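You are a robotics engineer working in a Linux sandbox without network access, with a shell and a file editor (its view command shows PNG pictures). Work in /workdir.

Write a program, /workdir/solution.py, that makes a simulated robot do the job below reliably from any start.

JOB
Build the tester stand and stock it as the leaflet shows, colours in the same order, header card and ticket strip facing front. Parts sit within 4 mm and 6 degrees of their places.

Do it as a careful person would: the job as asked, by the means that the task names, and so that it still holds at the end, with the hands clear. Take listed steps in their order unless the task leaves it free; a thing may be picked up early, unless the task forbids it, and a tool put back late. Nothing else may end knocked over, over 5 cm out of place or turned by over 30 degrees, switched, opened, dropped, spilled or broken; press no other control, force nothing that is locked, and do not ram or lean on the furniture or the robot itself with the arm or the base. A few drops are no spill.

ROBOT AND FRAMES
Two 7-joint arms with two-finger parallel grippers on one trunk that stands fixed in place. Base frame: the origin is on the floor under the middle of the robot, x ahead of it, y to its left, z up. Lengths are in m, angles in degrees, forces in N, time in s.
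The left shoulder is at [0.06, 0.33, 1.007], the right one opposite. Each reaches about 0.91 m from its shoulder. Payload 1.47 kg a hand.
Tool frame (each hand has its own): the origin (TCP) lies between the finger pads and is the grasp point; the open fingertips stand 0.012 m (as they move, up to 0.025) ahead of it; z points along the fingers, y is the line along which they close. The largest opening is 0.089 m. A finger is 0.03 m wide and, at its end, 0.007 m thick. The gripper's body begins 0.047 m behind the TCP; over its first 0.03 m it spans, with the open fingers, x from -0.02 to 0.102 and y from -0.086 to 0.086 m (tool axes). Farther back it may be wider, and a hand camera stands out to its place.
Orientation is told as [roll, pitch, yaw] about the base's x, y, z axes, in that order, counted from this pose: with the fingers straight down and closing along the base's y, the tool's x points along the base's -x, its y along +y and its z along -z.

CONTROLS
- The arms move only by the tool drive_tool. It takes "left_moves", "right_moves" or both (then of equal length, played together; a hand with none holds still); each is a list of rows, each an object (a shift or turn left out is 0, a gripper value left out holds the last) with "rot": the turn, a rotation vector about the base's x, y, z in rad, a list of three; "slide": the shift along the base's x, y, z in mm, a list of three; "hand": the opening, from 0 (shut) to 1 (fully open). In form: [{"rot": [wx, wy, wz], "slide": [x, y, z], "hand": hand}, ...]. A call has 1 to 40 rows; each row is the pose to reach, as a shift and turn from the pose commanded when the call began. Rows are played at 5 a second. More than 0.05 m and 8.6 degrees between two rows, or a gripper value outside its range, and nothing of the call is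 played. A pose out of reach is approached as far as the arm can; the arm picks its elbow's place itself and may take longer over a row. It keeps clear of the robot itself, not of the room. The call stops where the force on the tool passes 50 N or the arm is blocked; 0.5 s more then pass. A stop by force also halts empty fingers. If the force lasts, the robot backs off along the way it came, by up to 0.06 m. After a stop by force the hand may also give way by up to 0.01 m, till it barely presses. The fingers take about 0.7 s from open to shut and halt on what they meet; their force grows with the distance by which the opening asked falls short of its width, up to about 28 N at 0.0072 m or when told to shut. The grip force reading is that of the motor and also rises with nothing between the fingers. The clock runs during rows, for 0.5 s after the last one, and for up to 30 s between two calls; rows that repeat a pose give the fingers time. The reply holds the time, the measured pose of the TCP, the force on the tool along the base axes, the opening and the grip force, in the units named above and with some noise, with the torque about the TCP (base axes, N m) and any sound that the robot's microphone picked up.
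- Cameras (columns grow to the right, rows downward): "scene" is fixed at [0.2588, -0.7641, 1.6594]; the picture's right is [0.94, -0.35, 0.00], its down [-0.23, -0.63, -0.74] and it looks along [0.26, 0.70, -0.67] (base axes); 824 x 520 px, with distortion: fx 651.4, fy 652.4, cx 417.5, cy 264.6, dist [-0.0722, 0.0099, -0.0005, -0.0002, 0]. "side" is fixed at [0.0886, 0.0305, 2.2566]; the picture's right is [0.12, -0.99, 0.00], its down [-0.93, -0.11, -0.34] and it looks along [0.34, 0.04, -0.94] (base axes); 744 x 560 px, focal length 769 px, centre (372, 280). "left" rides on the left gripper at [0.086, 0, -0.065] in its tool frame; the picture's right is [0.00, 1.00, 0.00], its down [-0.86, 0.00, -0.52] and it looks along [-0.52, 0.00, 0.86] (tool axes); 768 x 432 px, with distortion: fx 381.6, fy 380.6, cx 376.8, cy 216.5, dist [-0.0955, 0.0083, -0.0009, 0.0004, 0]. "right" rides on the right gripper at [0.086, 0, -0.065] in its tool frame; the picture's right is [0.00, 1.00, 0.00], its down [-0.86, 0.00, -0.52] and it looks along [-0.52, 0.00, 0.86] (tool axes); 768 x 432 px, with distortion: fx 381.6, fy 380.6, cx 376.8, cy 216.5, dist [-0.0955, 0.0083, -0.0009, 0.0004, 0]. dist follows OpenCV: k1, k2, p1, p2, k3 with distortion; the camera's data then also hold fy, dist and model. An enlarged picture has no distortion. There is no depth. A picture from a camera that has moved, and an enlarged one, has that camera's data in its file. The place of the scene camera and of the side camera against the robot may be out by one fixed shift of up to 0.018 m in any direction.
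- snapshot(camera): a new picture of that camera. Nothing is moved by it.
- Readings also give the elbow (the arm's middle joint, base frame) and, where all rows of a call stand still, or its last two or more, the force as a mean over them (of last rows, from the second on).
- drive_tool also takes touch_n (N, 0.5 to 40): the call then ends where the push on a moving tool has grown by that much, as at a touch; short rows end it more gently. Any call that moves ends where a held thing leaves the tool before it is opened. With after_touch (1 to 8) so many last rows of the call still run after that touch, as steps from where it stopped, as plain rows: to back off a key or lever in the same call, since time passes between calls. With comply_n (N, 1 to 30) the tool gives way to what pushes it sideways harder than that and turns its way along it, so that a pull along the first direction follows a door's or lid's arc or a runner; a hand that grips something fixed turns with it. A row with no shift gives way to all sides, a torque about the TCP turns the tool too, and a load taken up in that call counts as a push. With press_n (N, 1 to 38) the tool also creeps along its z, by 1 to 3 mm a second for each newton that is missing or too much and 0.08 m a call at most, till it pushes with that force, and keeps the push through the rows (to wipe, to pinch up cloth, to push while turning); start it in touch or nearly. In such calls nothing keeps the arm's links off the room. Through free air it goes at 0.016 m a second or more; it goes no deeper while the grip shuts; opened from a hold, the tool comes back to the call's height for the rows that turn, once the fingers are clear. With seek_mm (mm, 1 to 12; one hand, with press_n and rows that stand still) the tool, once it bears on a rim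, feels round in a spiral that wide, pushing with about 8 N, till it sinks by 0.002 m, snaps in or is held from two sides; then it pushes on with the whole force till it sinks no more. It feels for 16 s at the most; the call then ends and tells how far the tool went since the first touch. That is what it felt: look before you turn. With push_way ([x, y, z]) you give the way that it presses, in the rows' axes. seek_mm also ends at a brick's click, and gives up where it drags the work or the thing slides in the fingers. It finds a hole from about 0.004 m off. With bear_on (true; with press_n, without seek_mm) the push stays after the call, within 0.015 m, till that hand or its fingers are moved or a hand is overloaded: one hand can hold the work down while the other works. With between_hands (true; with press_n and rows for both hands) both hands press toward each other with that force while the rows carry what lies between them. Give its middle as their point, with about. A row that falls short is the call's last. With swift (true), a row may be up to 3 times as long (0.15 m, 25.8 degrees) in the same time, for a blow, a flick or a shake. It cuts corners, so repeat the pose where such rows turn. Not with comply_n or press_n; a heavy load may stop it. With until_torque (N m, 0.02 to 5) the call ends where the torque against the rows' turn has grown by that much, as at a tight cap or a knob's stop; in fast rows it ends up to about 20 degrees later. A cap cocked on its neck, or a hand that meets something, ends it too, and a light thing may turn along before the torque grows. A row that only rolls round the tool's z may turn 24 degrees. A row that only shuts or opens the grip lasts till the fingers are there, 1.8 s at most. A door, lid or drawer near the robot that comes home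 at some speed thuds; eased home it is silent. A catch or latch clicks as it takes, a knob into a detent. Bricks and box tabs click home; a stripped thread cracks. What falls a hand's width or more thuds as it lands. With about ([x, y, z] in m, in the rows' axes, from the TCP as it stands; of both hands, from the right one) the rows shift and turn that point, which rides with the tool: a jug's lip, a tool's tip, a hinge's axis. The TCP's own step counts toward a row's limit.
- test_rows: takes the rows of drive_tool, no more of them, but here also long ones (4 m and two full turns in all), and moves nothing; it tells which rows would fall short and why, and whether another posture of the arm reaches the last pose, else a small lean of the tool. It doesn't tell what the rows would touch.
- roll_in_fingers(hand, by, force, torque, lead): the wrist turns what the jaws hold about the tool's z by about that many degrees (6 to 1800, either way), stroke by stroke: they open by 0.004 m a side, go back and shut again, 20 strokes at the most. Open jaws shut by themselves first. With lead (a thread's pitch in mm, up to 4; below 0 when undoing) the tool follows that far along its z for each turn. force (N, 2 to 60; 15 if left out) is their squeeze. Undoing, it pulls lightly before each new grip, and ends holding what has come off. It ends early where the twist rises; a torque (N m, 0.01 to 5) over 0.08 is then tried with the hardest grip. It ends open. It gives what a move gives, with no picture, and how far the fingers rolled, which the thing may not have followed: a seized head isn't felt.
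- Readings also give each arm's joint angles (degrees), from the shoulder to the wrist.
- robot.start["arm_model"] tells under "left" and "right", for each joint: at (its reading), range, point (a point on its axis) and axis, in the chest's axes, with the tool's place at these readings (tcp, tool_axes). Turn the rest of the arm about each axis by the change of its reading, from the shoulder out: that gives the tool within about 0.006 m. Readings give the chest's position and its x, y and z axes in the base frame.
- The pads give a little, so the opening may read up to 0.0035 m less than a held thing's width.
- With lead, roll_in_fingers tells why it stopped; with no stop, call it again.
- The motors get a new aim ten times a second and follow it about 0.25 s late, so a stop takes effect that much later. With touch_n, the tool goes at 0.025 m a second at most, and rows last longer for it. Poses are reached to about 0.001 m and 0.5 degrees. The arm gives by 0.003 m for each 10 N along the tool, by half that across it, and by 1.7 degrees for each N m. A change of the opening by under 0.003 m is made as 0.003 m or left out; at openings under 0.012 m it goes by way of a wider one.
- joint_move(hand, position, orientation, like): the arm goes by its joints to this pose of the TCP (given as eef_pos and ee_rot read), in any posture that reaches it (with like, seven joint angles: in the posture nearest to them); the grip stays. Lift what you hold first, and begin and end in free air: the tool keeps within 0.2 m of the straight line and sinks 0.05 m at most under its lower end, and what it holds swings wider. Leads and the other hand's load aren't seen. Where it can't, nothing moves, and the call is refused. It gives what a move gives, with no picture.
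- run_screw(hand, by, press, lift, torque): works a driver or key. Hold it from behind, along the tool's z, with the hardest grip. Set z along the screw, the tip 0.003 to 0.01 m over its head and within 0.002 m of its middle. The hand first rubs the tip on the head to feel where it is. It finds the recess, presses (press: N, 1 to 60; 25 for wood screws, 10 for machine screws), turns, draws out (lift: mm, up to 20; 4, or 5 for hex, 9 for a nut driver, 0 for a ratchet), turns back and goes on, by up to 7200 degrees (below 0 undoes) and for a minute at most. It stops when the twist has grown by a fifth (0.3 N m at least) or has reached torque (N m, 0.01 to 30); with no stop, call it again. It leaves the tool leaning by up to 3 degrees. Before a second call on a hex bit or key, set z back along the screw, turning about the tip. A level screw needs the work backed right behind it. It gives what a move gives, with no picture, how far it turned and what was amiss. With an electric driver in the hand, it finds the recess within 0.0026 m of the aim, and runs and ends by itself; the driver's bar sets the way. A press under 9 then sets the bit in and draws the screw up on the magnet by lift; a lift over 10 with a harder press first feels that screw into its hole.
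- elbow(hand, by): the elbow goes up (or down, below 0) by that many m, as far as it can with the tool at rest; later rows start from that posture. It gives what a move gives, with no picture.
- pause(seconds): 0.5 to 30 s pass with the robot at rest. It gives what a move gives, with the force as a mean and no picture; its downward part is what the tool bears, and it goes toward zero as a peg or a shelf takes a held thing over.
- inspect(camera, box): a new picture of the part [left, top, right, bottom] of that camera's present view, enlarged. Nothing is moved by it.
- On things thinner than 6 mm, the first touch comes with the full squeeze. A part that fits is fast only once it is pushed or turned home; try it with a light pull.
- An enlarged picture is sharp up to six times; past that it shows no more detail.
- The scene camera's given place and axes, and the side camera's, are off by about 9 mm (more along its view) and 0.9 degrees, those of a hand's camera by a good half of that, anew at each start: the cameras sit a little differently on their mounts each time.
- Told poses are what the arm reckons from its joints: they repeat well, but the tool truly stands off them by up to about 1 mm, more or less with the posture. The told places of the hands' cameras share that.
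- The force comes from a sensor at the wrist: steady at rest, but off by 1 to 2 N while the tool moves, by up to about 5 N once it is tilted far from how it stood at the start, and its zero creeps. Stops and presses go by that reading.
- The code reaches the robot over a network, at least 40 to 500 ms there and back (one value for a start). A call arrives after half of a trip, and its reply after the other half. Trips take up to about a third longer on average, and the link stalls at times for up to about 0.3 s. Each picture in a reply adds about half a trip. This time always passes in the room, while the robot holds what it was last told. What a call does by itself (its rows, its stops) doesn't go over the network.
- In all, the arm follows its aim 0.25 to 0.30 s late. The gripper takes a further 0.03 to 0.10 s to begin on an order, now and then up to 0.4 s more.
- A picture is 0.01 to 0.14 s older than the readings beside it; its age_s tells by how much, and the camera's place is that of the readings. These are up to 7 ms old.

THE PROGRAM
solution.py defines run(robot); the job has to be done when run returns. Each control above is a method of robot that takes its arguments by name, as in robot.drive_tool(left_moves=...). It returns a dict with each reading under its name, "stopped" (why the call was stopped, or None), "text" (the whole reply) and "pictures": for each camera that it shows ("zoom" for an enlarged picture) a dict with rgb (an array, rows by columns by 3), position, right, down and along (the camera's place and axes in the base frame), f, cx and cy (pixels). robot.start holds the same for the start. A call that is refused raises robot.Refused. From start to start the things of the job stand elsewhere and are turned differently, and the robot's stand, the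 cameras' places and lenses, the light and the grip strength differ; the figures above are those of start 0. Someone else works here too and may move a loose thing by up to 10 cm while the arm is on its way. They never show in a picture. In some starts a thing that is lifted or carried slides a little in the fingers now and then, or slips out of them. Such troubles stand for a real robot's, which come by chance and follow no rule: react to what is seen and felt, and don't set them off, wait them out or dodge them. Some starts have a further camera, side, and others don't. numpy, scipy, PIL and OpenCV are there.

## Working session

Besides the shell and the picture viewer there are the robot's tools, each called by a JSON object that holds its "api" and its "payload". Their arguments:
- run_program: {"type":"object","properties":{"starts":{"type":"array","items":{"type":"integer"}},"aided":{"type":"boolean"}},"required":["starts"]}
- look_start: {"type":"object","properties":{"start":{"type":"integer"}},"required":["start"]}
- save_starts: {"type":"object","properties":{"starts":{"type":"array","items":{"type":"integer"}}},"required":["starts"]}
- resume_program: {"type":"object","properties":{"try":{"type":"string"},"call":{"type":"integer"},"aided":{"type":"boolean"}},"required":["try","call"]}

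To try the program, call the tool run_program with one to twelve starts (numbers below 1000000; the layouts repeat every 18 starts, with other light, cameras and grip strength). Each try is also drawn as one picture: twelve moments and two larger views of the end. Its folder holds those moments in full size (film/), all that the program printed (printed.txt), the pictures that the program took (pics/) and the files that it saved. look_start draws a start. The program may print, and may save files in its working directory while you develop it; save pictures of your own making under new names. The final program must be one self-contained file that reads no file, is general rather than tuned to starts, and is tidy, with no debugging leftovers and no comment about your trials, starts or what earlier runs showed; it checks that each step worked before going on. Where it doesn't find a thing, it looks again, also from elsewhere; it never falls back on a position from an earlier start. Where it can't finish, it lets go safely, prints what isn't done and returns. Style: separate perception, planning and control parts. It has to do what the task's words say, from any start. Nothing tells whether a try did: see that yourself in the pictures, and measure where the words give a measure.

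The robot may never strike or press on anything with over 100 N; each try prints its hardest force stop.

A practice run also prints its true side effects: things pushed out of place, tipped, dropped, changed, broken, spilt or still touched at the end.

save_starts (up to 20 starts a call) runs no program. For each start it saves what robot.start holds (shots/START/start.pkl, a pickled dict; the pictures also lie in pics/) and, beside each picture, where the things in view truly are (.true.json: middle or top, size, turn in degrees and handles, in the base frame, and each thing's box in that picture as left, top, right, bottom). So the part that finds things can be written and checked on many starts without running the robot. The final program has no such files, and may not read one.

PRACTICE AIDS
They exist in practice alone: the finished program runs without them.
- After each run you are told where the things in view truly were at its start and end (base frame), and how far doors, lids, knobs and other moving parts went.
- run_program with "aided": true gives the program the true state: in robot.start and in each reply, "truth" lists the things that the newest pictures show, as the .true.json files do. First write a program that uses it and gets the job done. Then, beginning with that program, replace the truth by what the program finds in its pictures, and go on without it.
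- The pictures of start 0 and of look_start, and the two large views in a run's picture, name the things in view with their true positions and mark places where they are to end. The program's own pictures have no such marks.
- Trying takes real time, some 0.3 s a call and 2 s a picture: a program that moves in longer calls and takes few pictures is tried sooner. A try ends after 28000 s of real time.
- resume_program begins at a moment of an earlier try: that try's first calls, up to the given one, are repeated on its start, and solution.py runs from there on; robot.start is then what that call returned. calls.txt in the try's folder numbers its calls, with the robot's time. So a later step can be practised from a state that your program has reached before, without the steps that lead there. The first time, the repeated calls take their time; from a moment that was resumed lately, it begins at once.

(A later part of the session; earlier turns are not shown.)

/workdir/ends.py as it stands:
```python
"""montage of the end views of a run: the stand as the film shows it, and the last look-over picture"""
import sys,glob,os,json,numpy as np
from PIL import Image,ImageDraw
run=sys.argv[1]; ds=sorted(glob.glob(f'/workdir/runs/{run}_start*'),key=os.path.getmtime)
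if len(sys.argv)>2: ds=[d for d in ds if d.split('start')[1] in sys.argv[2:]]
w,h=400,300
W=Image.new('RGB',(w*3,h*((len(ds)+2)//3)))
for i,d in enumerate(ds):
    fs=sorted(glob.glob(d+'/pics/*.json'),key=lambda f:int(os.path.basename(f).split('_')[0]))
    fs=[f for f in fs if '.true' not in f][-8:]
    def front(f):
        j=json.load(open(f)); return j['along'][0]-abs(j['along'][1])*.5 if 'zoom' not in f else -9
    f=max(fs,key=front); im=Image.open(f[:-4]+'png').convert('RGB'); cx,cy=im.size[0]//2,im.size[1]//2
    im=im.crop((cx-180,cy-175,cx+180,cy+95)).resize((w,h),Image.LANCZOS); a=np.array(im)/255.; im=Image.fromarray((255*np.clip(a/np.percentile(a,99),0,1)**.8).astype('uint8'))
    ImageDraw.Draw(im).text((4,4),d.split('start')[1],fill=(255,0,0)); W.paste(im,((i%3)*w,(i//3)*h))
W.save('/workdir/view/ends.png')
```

```bash
cd /workdir; python3 ends.py 043; wc -l o67a.txt; awk 'NF>4' o67a.txt | cut -c1-200
```

```text
38 o67a.txt
42 495106 red balm [0. 3. 4.] 0 5 16
40 5 (flip mended) 5 17
40 3 blue bottle [ 1. -0.  4.] 0 5 18
40 2 green bottle [-3.  2.  5.] 0 5 16
40 0 red bottle [-0.  1.  6.] 0 5 17
38 769665 blue bottle [1. 1. 6.] 0 5 17
36 137 red balm [-0.  0.  6.] 0 5 17
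36 134 yellow balm [-3.  3.  1.] 0 5 17
36 131 green bottle [ 5. -1. -3.] 0; blue balm [ 5. -1. -3.] 0; yellow balm [ 4.  1. -1.] 0 5 17
35 8 yellow balm [-4. -0.  1.] 0; red balm [-4. -2.  1.] 0 5 16
35 10 yellow balm [-1.  1.  3.] 0 5 17
31 126 red bottle [ 0. -1.  3.] 0 5 18
31 125 yellow balm [1. 1. 6.] 0 5 17
31 124 red balm [1. 3. 5.] 0 6 18
30 117 red balm [0. 1. 4.] 0 6 18
30 112 riser [-0. -0.  3.] 0 7 24
30 110 green bottle [-1.  2.  4.] 0 7 23
```

View /workdir/view/ends.png

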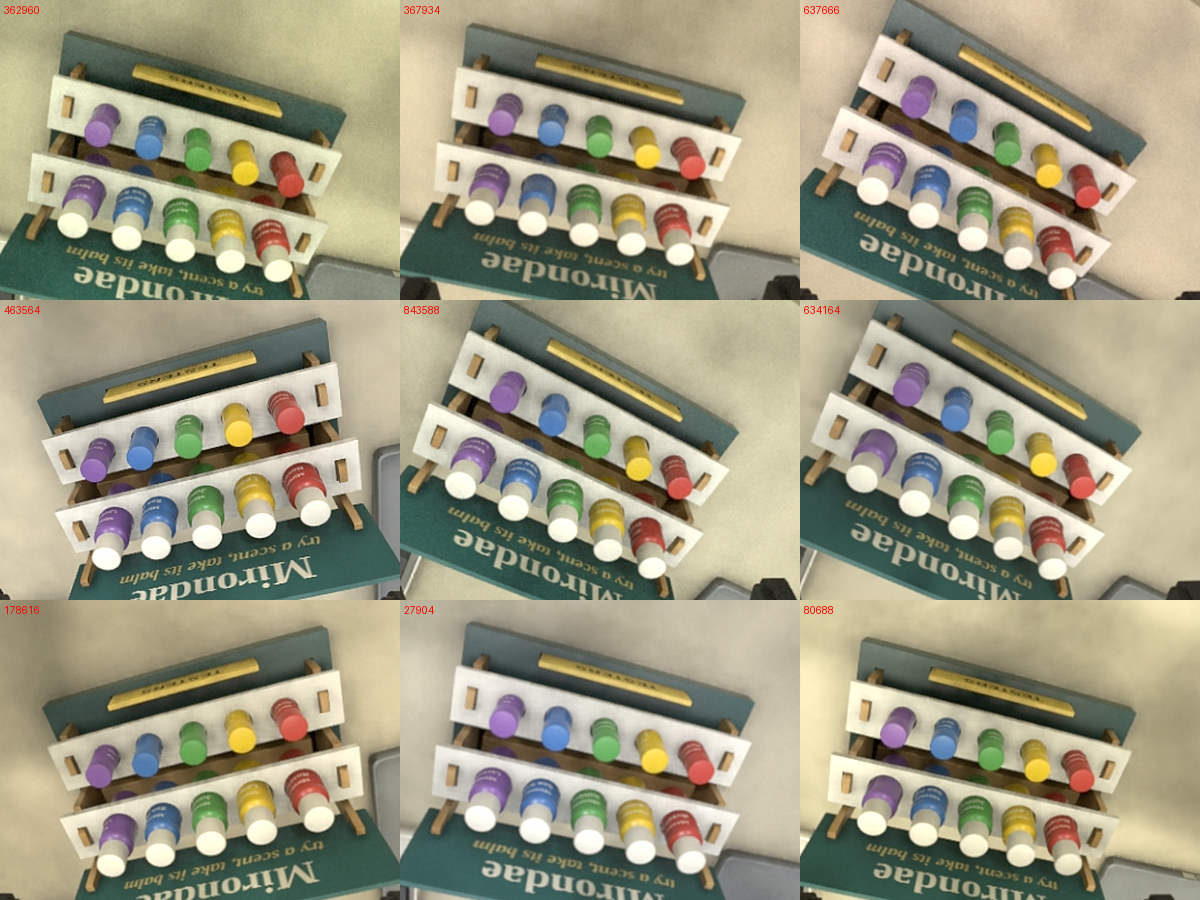

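{"api": "run_program", "payload": {"starts": [352513,823053,782987,697921,896265,714503,177061,850137,646883]}}

```text
start 352513: the program ran to its end; ended at 892 s after 506 calls; force stops 0; side effects: none; picture: runs/044_start352513/film.png
truly, at the start (base frame, m): stand plinth middle [0.61, 0.063, 0.749], turned -76.0 degrees; stand side middle [0.732, 0.418, 0.8], turned -90.0 degrees; stand side middle [0.732, 0.286, 0.8], turned -90.0 degrees; riser block middle [0.54, 0.352, 0.76], turned -90.0 degrees; small-hole shelf middle [0.606, 0.352, 0.763], turned -90.0 degrees; large-hole shelf middle [0.678, 0.352, 0.763], turned -90.0 degrees; header card middle [0.769, 0.352, 0.784], turned -90.0 degrees; ticket strip middle [0.57, -0.219, 0.76], turned -89.0 degrees; red tester bottle middle [0.573, -0.306, 0.787], turned -89.0 degrees; red lip balm middle [0.627, -0.17, 0.78], turned -89.0 degrees; yellow tester bottle middle [0.689, -0.121, 0.789], turned -89.0 degrees; yellow lip balm middle [0.562, -0.383, 0.774], turned 73.0 degrees; green tester bottle middle [0.691, -0.313, 0.789], turned -89.0 degrees; green lip balm middle [0.627, -0.122, 0.78], turned -89.0 degrees; blue tester bottle middle [0.689, -0.169, 0.789], turned -89.0 degrees; blue lip balm middle [0.577, -0.115, 0.778], turned -22.0 degrees
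truly, at the end (base frame, m): stand plinth middle [0.4, 0.053, 0.749], turned -89.0 degrees; stand side middle [0.408, -0.049, 0.802], turned 1.0 degrees; stand side middle [0.405, 0.155, 0.802], turned 1.0 degrees; riser block middle [0.422, 0.054, 0.768], turned -89.0 degrees; small-hole shelf middle [0.375, 0.053, 0.787], turned -89.0 degrees; large-hole shelf middle [0.422, 0.053, 0.821], turned -89.0 degrees; header card middle [0.455, 0.055, 0.866], turned -89.0 degrees; ticket strip middle [0.34, 0.053, 0.764], turned -89.0 degrees; red tester bottle middle [0.421, 0.125, 0.828], turned -46.0 degrees; red lip balm middle [0.374, 0.125, 0.792], turned -56.0 degrees; yellow tester bottle middle [0.422, 0.088, 0.828], turned -54.0 degrees; yellow lip balm middle [0.374, 0.088, 0.792], turned 137.0 degrees; green tester bottle middle [0.422, 0.053, 0.828], turned -42.0 degrees; green lip balm middle [0.375, 0.053, 0.792], turned -40.0 degrees; blue tester bottle middle [0.422, 0.017, 0.828], turned -60.0 degrees; blue lip balm middle [0.375, 0.016, 0.792], turned 0.0 degrees
The stand is built and stocked.

start 823053: the program ran to its end; ended at 1066 s after 528 calls; force stops 0; side effects: none; picture: runs/044_start823053/film.png
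truly, at the start (base frame, m): stand plinth middle [0.569, 0.09, 0.749], turned 175.0 degrees; stand side middle [0.744, 0.414, 0.8], turned -89.0 degrees; stand side middle [0.746, 0.282, 0.8], turned -89.0 degrees; riser block middle [0.439, 0.319, 0.756], turned 74.0 degrees; small-hole shelf middle [0.619, 0.346, 0.763], turned -89.0 degrees; large-hole shelf middle [0.691, 0.347, 0.763], turned -89.0 degrees; header card middle [0.782, 0.348, 0.784], turned -89.0 degrees; ticket strip middle [0.576, -0.225, 0.76], turned -90.0 degrees; red tester bottle middle [0.696, -0.273, 0.789], turned -90.0 degrees; red lip balm middle [0.634, -0.177, 0.78], turned -90.0 degrees; yellow tester bottle middle [0.696, -0.129, 0.789], turned -90.0 degrees; yellow lip balm middle [0.572, -0.319, 0.778], turned 35.0 degrees; green tester bottle middle [0.696, -0.321, 0.789], turned -90.0 degrees; green lip balm middle [0.593, -0.381, 0.774], turned -50.0 degrees; blue tester bottle middle [0.644, -0.373, 0.783], turned 99.0 degrees; blue lip balm middle [0.595, -0.119, 0.778], turned -155.0 degrees
truly, at the end (base frame, m): stand plinth middle [0.4, 0.042, 0.749], turned -91.0 degrees; stand side middle [0.408, 0.144, 0.802], turned -1.0 degrees; stand side middle [0.405, -0.06, 0.802], turned -1.0 degrees; riser block middle [0.423, 0.041, 0.768], turned 89.0 degrees; small-hole shelf middle [0.375, 0.043, 0.787], turned -91.0 degrees; large-hole shelf middle [0.423, 0.042, 0.821], turned -91.0 degrees; header card middle [0.456, 0.041, 0.866], turned -91.0 degrees; ticket strip middle [0.341, 0.043, 0.764], turned -91.0 degrees; red tester bottle middle [0.423, 0.114, 0.828], turned -35.0 degrees; red lip balm middle [0.377, 0.115, 0.792], turned -49.0 degrees; yellow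 tester bottle middle [0.423, 0.078, 0.828], turned -65.0 degrees; yellow lip balm middle [0.375, 0.079, 0.792], turned 78.0 degrees; green tester bottle middle [0.423, 0.042, 0.828], turned -55.0 degrees; green lip balm middle [0.375, 0.043, 0.792], turned 5.0 degrees; blue tester bottle middle [0.422, 0.006, 0.828], turned 144.0 degrees; blue lip balm middle [0.374, 0.008, 0.792], turned -125.0 degrees
Trouble: the high shelf slipped out of the fingers.
Trouble: the red bottle slipped out of the fingers.
The stand is built and stocked.

start 782987: the program ran to its end; ended at 939 s after 498 calls; force stops 0; side effects: none; picture: runs/044_start782987/film.png
truly, at the start (base frame, m): stand plinth middle [0.692, 0.007, 0.749], turned -165.0 degrees; stand side middle [0.784, 0.36, 0.8], turned -87.0 degrees; stand side middle [0.792, 0.229, 0.8], turned -87.0 degrees; riser block middle [0.596, 0.283, 0.76], turned -87.0 degrees; small-hole shelf middle [0.662, 0.287, 0.763], turned -87.0 degrees; large-hole shelf middle [0.734, 0.291, 0.763], turned -87.0 degrees; header card middle [0.825, 0.297, 0.784], turned -87.0 degrees; ticket strip middle [0.626, -0.275, 0.76], turned -90.0 degrees; red tester bottle middle [0.746, -0.323, 0.789], turned -90.0 degrees; red lip balm middle [0.655, -0.19, 0.778], turned -70.0 degrees; yellow tester bottle middle [0.746, -0.179, 0.789], turned -90.0 degrees; yellow lip balm middle [0.621, -0.373, 0.778], turned 114.0 degrees; green tester bottle middle [0.655, -0.436, 0.783], turned 83.0 degrees; green lip balm middle [0.606, -0.164, 0.778], turned -21.0 degrees; blue tester bottle middle [0.746, -0.227, 0.789], turned -90.0 degrees; blue lip balm middle [0.708, -0.433, 0.774], turned -97.0 degrees
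truly, at the end (base frame, m): stand plinth middle [0.43, 0.01, 0.749], turned -90.0 degrees; stand side middle [0.436, -0.092, 0.802], turned 0.0 degrees; stand side middle [0.438, 0.112, 0.802], turned 0.0 degrees; riser block middle [0.453, 0.009, 0.768], turned -90.0 degrees; small-hole shelf middle [0.406, 0.01, 0.787], turned -90.0 degrees; large-hole shelf middle [0.453, 0.01, 0.821], turned -90.0 degrees; header card middle [0.486, 0.01, 0.866], turned -91.0 degrees; ticket strip middle [0.371, 0.01, 0.764], turned -90.0 degrees; red tester bottle middle [0.452, 0.082, 0.828], turned -47.0 degrees; red lip balm middle [0.406, 0.082, 0.792], turned -35.0 degrees; yellow tester bottle middle [0.452, 0.045, 0.828], turned -53.0 degrees; yellow lip balm middle [0.405, 0.046, 0.792], turned 167.0 degrees; green tester bottle middle [0.452, 0.011, 0.828], turned 129.0 degrees; green lip balm middle [0.405, 0.01, 0.792], turned 10.0 degrees; blue tester bottle middle [0.452, -0.026, 0.828], turned -55.0 degrees; blue lip balm middle [0.405, -0.025, 0.792], turned -47.0 degrees
Trouble: the riser is not where it was.
The stand is built and stocked.

start 697921: the program ran to its end; ended at 975 s after 502 calls; force stops 0; side effects: none; picture: runs/044_start697921/film.png
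truly, at the start (base frame, m): stand plinth middle [0.56, 0.068, 0.749], turned -137.0 degrees; stand side middle [0.736, 0.42, 0.8], turned -91.0 degrees; stand side middle [0.733, 0.288, 0.8], turned -91.0 degrees; riser block middle [0.542, 0.358, 0.76], turned -91.0 degrees; small-hole shelf middle [0.608, 0.356, 0.763], turned -91.0 degrees; large-hole shelf middle [0.68, 0.355, 0.763], turned -91.0 degrees; header card middle [0.772, 0.353, 0.784], turned -91.0 degrees; ticket strip middle [0.576, -0.225, 0.76], turned -90.0 degrees; red tester bottle middle [0.688, -0.391, 0.783], turned 53.0 degrees; red lip balm middle [0.566, -0.12, 0.778], turned -46.0 degrees; yellow tester bottle middle [0.696, -0.129, 0.789], turned -90.0 degrees; yellow lip balm middle [0.618, -0.389, 0.774], turned 123.0 degrees; green tester bottle middle [0.696, -0.321, 0.789], turned -90.0 degrees; green lip balm middle [0.698, -0.269, 0.78], turned 98.0 degrees; blue tester bottle middle [0.696, -0.177, 0.789], turned -90.0 degrees; blue lip balm middle [0.605, -0.246, 0.778], turned -140.0 degrees
truly, at the end (base frame, m): stand plinth middle [0.401, 0.062, 0.749], turned -91.0 degrees; stand side middle [0.406, -0.04, 0.802], turned -1.0 degrees; stand side middle [0.408, 0.164, 0.802], turned -1.0 degrees; riser block middle [0.423, 0.061, 0.768], turned -91.0 degrees; small-hole shelf middle [0.376, 0.063, 0.787], turned -91.0 degrees; large-hole shelf middle [0.423, 0.062, 0.821], turned -91.0 degrees; header card middle [0.456, 0.062, 0.866], turned -91.0 degrees; ticket strip middle [0.341, 0.063, 0.764], turned -91.0 degrees; red tester bottle middle [0.424, 0.134, 0.828], turned 104.0 degrees; red lip balm middle [0.376, 0.135, 0.792], turned -12.0 degrees; yellow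 tester bottle middle [0.424, 0.098, 0.828], turned -63.0 degrees; yellow lip balm middle [0.375, 0.099, 0.792], turned -169.0 degrees; green tester bottle middle [0.423, 0.062, 0.828], turned -42.0 degrees; green lip balm middle [0.375, 0.063, 0.792], turned 146.0 degrees; blue tester bottle middle [0.422, 0.026, 0.828], turned -65.0 degrees; blue lip balm middle [0.374, 0.027, 0.792], turned -101.0 degrees
The stand is built and stocked.

start 896265: the program ran to its end; ended at 865 s after 487 calls; force stops 0; side effects: none; picture: runs/044_start896265/film.png
truly, at the start (base frame, m): stand plinth middle [0.584, 0.024, 0.749], turned 14.0 degrees; stand side middle [0.734, 0.411, 0.8], turned -90.0 degrees; stand side middle [0.734, 0.279, 0.8], turned -90.0 degrees; riser block middle [0.542, 0.345, 0.76], turned -90.0 degrees; small-hole shelf middle [0.608, 0.345, 0.763], turned -90.0 degrees; large-hole shelf middle [0.68, 0.345, 0.763], turned -90.0 degrees; header card middle [0.771, 0.345, 0.784], turned -90.0 degrees; ticket strip middle [0.576, -0.225, 0.76], turned -90.0 degrees; red tester bottle middle [0.696, -0.273, 0.789], turned -90.0 degrees; red lip balm middle [0.629, -0.367, 0.774], turned -95.0 degrees; yellow tester bottle middle [0.702, -0.381, 0.783], turned 155.0 degrees; yellow lip balm middle [0.604, -0.322, 0.778], turned -180.0 degrees; green tester bottle middle [0.696, -0.321, 0.789], turned -90.0 degrees; green lip balm middle [0.584, -0.139, 0.778], turned -179.0 degrees; blue tester bottle middle [0.696, -0.177, 0.789], turned -90.0 degrees; blue lip balm middle [0.634, -0.225, 0.78], turned -90.0 degrees
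truly, at the end (base frame, m): stand plinth middle [0.401, 0.051, 0.749], turned -90.0 degrees; stand side middle [0.408, -0.051, 0.802], turned 0.0 degrees; stand side middle [0.407, 0.153, 0.802], turned 1.0 degrees; riser block middle [0.423, 0.051, 0.768], turned -90.0 degrees; small-hole shelf middle [0.376, 0.05, 0.787], turned -90.0 degrees; large-hole shelf middle [0.424, 0.051, 0.821], turned -89.0 degrees; header card middle [0.457, 0.051, 0.866], turned -90.0 degrees; ticket strip middle [0.341, 0.051, 0.764], turned -90.0 degrees; red tester bottle middle [0.423, 0.124, 0.828], turned -42.0 degrees; red lip balm middle [0.375, 0.122, 0.792], turned -36.0 degrees; yellow tester bottle middle [0.423, 0.087, 0.828], turned -147.0 degrees; yellow lip balm middle [0.376, 0.086, 0.792], turned -124.0 degrees; green tester bottle middle [0.424, 0.052, 0.828], turned -56.0 degrees; green lip balm middle [0.376, 0.05, 0.792], turned -146.0 degrees; blue tester bottle middle [0.424, 0.015, 0.828], turned -53.0 degrees; blue lip balm middle [0.376, 0.014, 0.792], turned -49.0 degrees
The stand is built and stocked.

start 714503: the program ran to its end; ended at 932 s after 517 calls; force stops 0; side effects: none; picture: runs/044_start714503/film.png
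truly, at the start (base frame, m): stand plinth middle [0.605, 0.059, 0.749], turned -29.0 degrees; stand side middle [0.732, 0.418, 0.8], turned -90.0 degrees; stand side middle [0.732, 0.286, 0.8], turned -90.0 degrees; riser block middle [0.54, 0.352, 0.76], turned -90.0 degrees; small-hole shelf middle [0.606, 0.352, 0.763], turned -90.0 degrees; large-hole shelf middle [0.678, 0.352, 0.763], turned -90.0 degrees; header card middle [0.769, 0.352, 0.784], turned -90.0 degrees; ticket strip middle [0.576, -0.225, 0.76], turned -90.0 degrees; red tester bottle middle [0.696, -0.273, 0.789], turned -90.0 degrees; red lip balm middle [0.601, -0.365, 0.774], turned 48.0 degrees; yellow tester bottle middle [0.696, -0.129, 0.789], turned -90.0 degrees; yellow lip balm middle [0.606, -0.195, 0.778], turned 168.0 degrees; green tester bottle middle [0.696, -0.321, 0.789], turned -90.0 degrees; green lip balm middle [0.634, -0.129, 0.78], turned -90.0 degrees; blue tester bottle middle [0.565, -0.321, 0.787], turned -22.0 degrees; blue lip balm middle [0.646, -0.391, 0.774], turned 94.0 degrees
truly, at the end (base frame, m): stand plinth middle [0.4, 0.05, 0.749], turned -89.0 degrees; stand side middle [0.408, -0.052, 0.802], turned 1.0 degrees; stand side middle [0.405, 0.153, 0.802], turned 1.0 degrees; riser block middle [0.422, 0.051, 0.768], turned -89.0 degrees; small-hole shelf middle [0.375, 0.05, 0.787], turned -89.0 degrees; large-hole shelf middle [0.422, 0.051, 0.821], turned -89.0 degrees; header card middle [0.456, 0.051, 0.866], turned -89.0 degrees; ticket strip middle [0.34, 0.049, 0.764], turned -89.0 degrees; red tester bottle middle [0.421, 0.123, 0.828], turned -46.0 degrees; red lip balm middle [0.373, 0.122, 0.792], turned 102.0 degrees; yellow tester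 bottle middle [0.421, 0.086, 0.828], turned -60.0 degrees; yellow lip balm middle [0.375, 0.086, 0.792], turned -145.0 degrees; green tester bottle middle [0.423, 0.051, 0.828], turned -49.0 degrees; green lip balm middle [0.374, 0.05, 0.792], turned -56.0 degrees; blue tester bottle middle [0.422, 0.015, 0.828], turned 16.0 degrees; blue lip balm middle [0.375, 0.014, 0.792], turned 147.0 degrees
The stand is built and stocked.

start 177061: the program ran to its end; ended at 1020 s after 490 calls; force stops 0; side effects: none; picture: runs/044_start177061/film.png
truly, at the start (base frame, m): stand plinth middle [0.608, 0.168, 0.749], turned -93.0 degrees; stand side middle [0.732, 0.518, 0.8], turned -90.0 degrees; stand side middle [0.732, 0.386, 0.8], turned -90.0 degrees; riser block middle [0.425, 0.46, 0.756], turned -104.0 degrees; small-hole shelf middle [0.606, 0.452, 0.763], turned -90.0 degrees; large-hole shelf middle [0.678, 0.452, 0.763], turned -90.0 degrees; header card middle [0.769, 0.452, 0.784], turned -90.0 degrees; ticket strip middle [0.576, -0.125, 0.76], turned -90.0 degrees; red tester bottle middle [0.696, -0.173, 0.789], turned -90.0 degrees; red lip balm middle [0.634, -0.077, 0.78], turned -90.0 degrees; yellow tester bottle middle [0.696, -0.029, 0.789], turned -90.0 degrees; yellow lip balm middle [0.708, -0.287, 0.774], turned 167.0 degrees; green tester bottle middle [0.696, -0.221, 0.789], turned -90.0 degrees; green lip balm middle [0.634, -0.029, 0.78], turned -90.0 degrees; blue tester bottle middle [0.696, -0.077, 0.789], turned -90.0 degrees; blue lip balm middle [0.625, -0.284, 0.774], turned -132.0 degrees
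truly, at the end (base frame, m): stand plinth middle [0.4, 0.088, 0.749], turned -90.0 degrees; stand side middle [0.407, 0.19, 0.802], turned -1.0 degrees; stand side middle [0.406, -0.014, 0.802], turned 0.0 degrees; riser block middle [0.423, 0.088, 0.768], turned -90.0 degrees; small-hole shelf middle [0.375, 0.088, 0.787], turned -90.0 degrees; large-hole shelf middle [0.423, 0.088, 0.821], turned -90.0 degrees; header card middle [0.456, 0.087, 0.866], turned -90.0 degrees; ticket strip middle [0.341, 0.089, 0.764], turned -90.0 degrees; red tester bottle middle [0.422, 0.161, 0.828], turned -51.0 degrees; red lip balm middle [0.375, 0.16, 0.792], turned -52.0 degrees; yellow tester bottle middle [0.422, 0.124, 0.828], turned -59.0 degrees; yellow lip balm middle [0.375, 0.124, 0.792], turned -147.0 degrees; green tester bottle middle [0.423, 0.088, 0.828], turned -58.0 degrees; green lip balm middle [0.375, 0.088, 0.792], turned -35.0 degrees; blue tester bottle middle [0.422, 0.053, 0.828], turned -64.0 degrees; blue lip balm middle [0.374, 0.053, 0.792], turned -89.0 degrees
The stand is built and stocked.

start 850137: the program ran to its end; ended at 958 s after 508 calls; force stops 0; side effects: none; picture: runs/044_start850137/film.png
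truly, at the start (base frame, m): stand plinth middle [0.618, 0.034, 0.749], turned 177.0 degrees; stand side middle [0.732, 0.418, 0.8], turned -90.0 degrees; stand side middle [0.732, 0.286, 0.8], turned -90.0 degrees; riser block middle [0.54, 0.352, 0.76], turned -90.0 degrees; small-hole shelf middle [0.606, 0.352, 0.763], turned -90.0 degrees; large-hole shelf middle [0.678, 0.352, 0.763], turned -90.0 degrees; header card middle [0.769, 0.352, 0.784], turned -90.0 degrees; ticket strip middle [0.576, -0.225, 0.76], turned -90.0 degrees; red tester bottle middle [0.715, -0.388, 0.783], turned -167.0 degrees; red lip balm middle [0.559, -0.315, 0.778], turned 168.0 degrees; yellow tester bottle middle [0.696, -0.129, 0.789], turned -90.0 degrees; yellow lip balm middle [0.673, -0.392, 0.774], turned -53.0 degrees; green tester bottle middle [0.696, -0.321, 0.789], turned -90.0 degrees; green lip balm middle [0.602, -0.127, 0.778], turned -102.0 degrees; blue tester bottle middle [0.696, -0.177, 0.789], turned -90.0 degrees; blue lip balm middle [0.634, -0.225, 0.78], turned -90.0 degrees
truly, at the end (base frame, m): stand plinth middle [0.4, 0.053, 0.749], turned -90.0 degrees; stand side middle [0.407, -0.049, 0.802], turned 0.0 degrees; stand side middle [0.407, 0.155, 0.802], turned 0.0 degrees; riser block middle [0.422, 0.053, 0.768], turned -90.0 degrees; small-hole shelf middle [0.376, 0.053, 0.787], turned -90.0 degrees; large-hole shelf middle [0.423, 0.053, 0.821], turned -90.0 degrees; header card middle [0.456, 0.053, 0.866], turned -90.0 degrees; ticket strip middle [0.341, 0.052, 0.764], turned -90.0 degrees; red tester bottle middle [0.422, 0.126, 0.828], turned -106.0 degrees; red lip balm middle [0.375, 0.125, 0.792], turned -144.0 degrees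; yellow tester bottle middle [0.423, 0.09, 0.828], turned -60.0 degrees; yellow lip balm middle [0.375, 0.089, 0.792], turned 6.0 degrees; green tester bottle middle [0.422, 0.053, 0.828], turned -40.0 degrees; green lip balm middle [0.375, 0.053, 0.792], turned -79.0 degrees; blue tester bottle middle [0.422, 0.017, 0.828], turned -53.0 degrees; blue lip balm middle [0.375, 0.017, 0.792], turned -56.0 degrees
The stand is built and stocked.

start 646883: the program ran to its end; ended at 886 s after 494 calls; force stops 0; side effects: none; picture: runs/044_start646883/film.png
truly, at the start (base frame, m): stand plinth middle [0.618, -0.023, 0.749], turned -156.0 degrees; stand side middle [0.782, 0.318, 0.8], turned -90.0 degrees; stand side middle [0.782, 0.186, 0.8], turned -90.0 degrees; riser block middle [0.59, 0.252, 0.76], turned -90.0 degrees; small-hole shelf middle [0.656, 0.252, 0.763], turned -90.0 degrees; large-hole shelf middle [0.728, 0.252, 0.763], turned -90.0 degrees; header card middle [0.819, 0.252, 0.784], turned -90.0 degrees; ticket strip middle [0.626, -0.325, 0.76], turned -90.0 degrees; red tester bottle middle [0.746, -0.373, 0.789], turned -90.0 degrees; red lip balm middle [0.684, -0.277, 0.78], turned -90.0 degrees; yellow tester bottle middle [0.746, -0.229, 0.789], turned -90.0 degrees; yellow lip balm middle [0.672, -0.465, 0.774], turned 53.0 degrees; green tester bottle middle [0.735, -0.485, 0.783], turned -94.0 degrees; green lip balm middle [0.684, -0.229, 0.78], turned -90.0 degrees; blue tester bottle middle [0.746, -0.277, 0.789], turned -90.0 degrees; blue lip balm middle [0.637, -0.237, 0.778], turned -65.0 degrees
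truly, at the end (base frame, m): stand plinth middle [0.431, -0.039, 0.749], turned -90.0 degrees; stand side middle [0.438, 0.063, 0.802], turned 0.0 degrees; stand side middle [0.436, -0.142, 0.802], turned 0.0 degrees; riser block middle [0.453, -0.04, 0.768], turned -90.0 degrees; small-hole shelf middle [0.406, -0.04, 0.787], turned -91.0 degrees; large-hole shelf middle [0.453, -0.04, 0.821], turned -90.0 degrees; header card middle [0.486, -0.039, 0.866], turned -91.0 degrees; ticket strip middle [0.371, -0.039, 0.764], turned -90.0 degrees; red tester bottle middle [0.453, 0.033, 0.828], turned -44.0 degrees; red lip balm middle [0.406, 0.032, 0.792], turned -56.0 degrees; yellow tester bottle middle [0.453, -0.004, 0.828], turned -52.0 degrees; yellow lip balm middle [0.406, -0.004, 0.792], turned 101.0 degrees; green tester bottle middle [0.453, -0.04, 0.828], turned -51.0 degrees; green lip balm middle [0.406, -0.04, 0.792], turned -57.0 degrees; blue tester bottle middle [0.453, -0.076, 0.828], turned -69.0 degrees; blue lip balm middle [0.406, -0.076, 0.792], turned -34.0 degrees
The stand is built and stocked.
```

```bash
cd /workdir; python3 ends.py 044; wc -l o67a.txt; tail -n +39 o67a.txt | awk 'NF>4' | cut -c1-200
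```

```text
74 o67a.txt
29 94 riser [ 1. -1.  4.] -1; yellow balm [131. 212.   2.] 0 7 22
29 93 blue bottle [-1.  3.  7.] 0 7 22
29 92 green balm [ 0. -3. -3.] 0; ticket strip [ 1. -1. -3.] 0 7 21
29 89 yellow balm [2. 2. 7.] 0 6 21
29 103 riser [ 0. -1.  3.] -0 7 24
28 91 header card [ 3.  1. -6.] -0 8 23
28 88 (flip mended) 7 22
28 100 yellow balm [-1.  1.  4.] 0 6 23
27 83 red balm [3. 1. 6.] 0 6 21
27 65 red balm [-0.  1.  6.] 0 6 21
27 59 table 744.3 7 21
27 54 table 743.2; riser [-1.  2. -0.] 1 6 21
26 70 riser [-0. -5.  4.] 0 6 21
26 63 red balm [3. 1. 3.] 0 7 20
26 57 blue bottle [-2. -1.  7.] 0 6 20
26 56 green bottle [-2.  2.  4.] 0 7 20
25 15 red bottle [-3.  1.  5.] 0 6 22
25 13 riser [ 0. -2.  4.] -0; blue balm [3. 1. 6.] 0; yellow balm [2. 0. 4.] 0 6 22
23 53 no leaflet; yellow balm [-1.  1.  6.] 0 6 20
23 49 riser [ 0. -3.  3.] -0; header card [  0. -14.  -2.] -0 6 20
```

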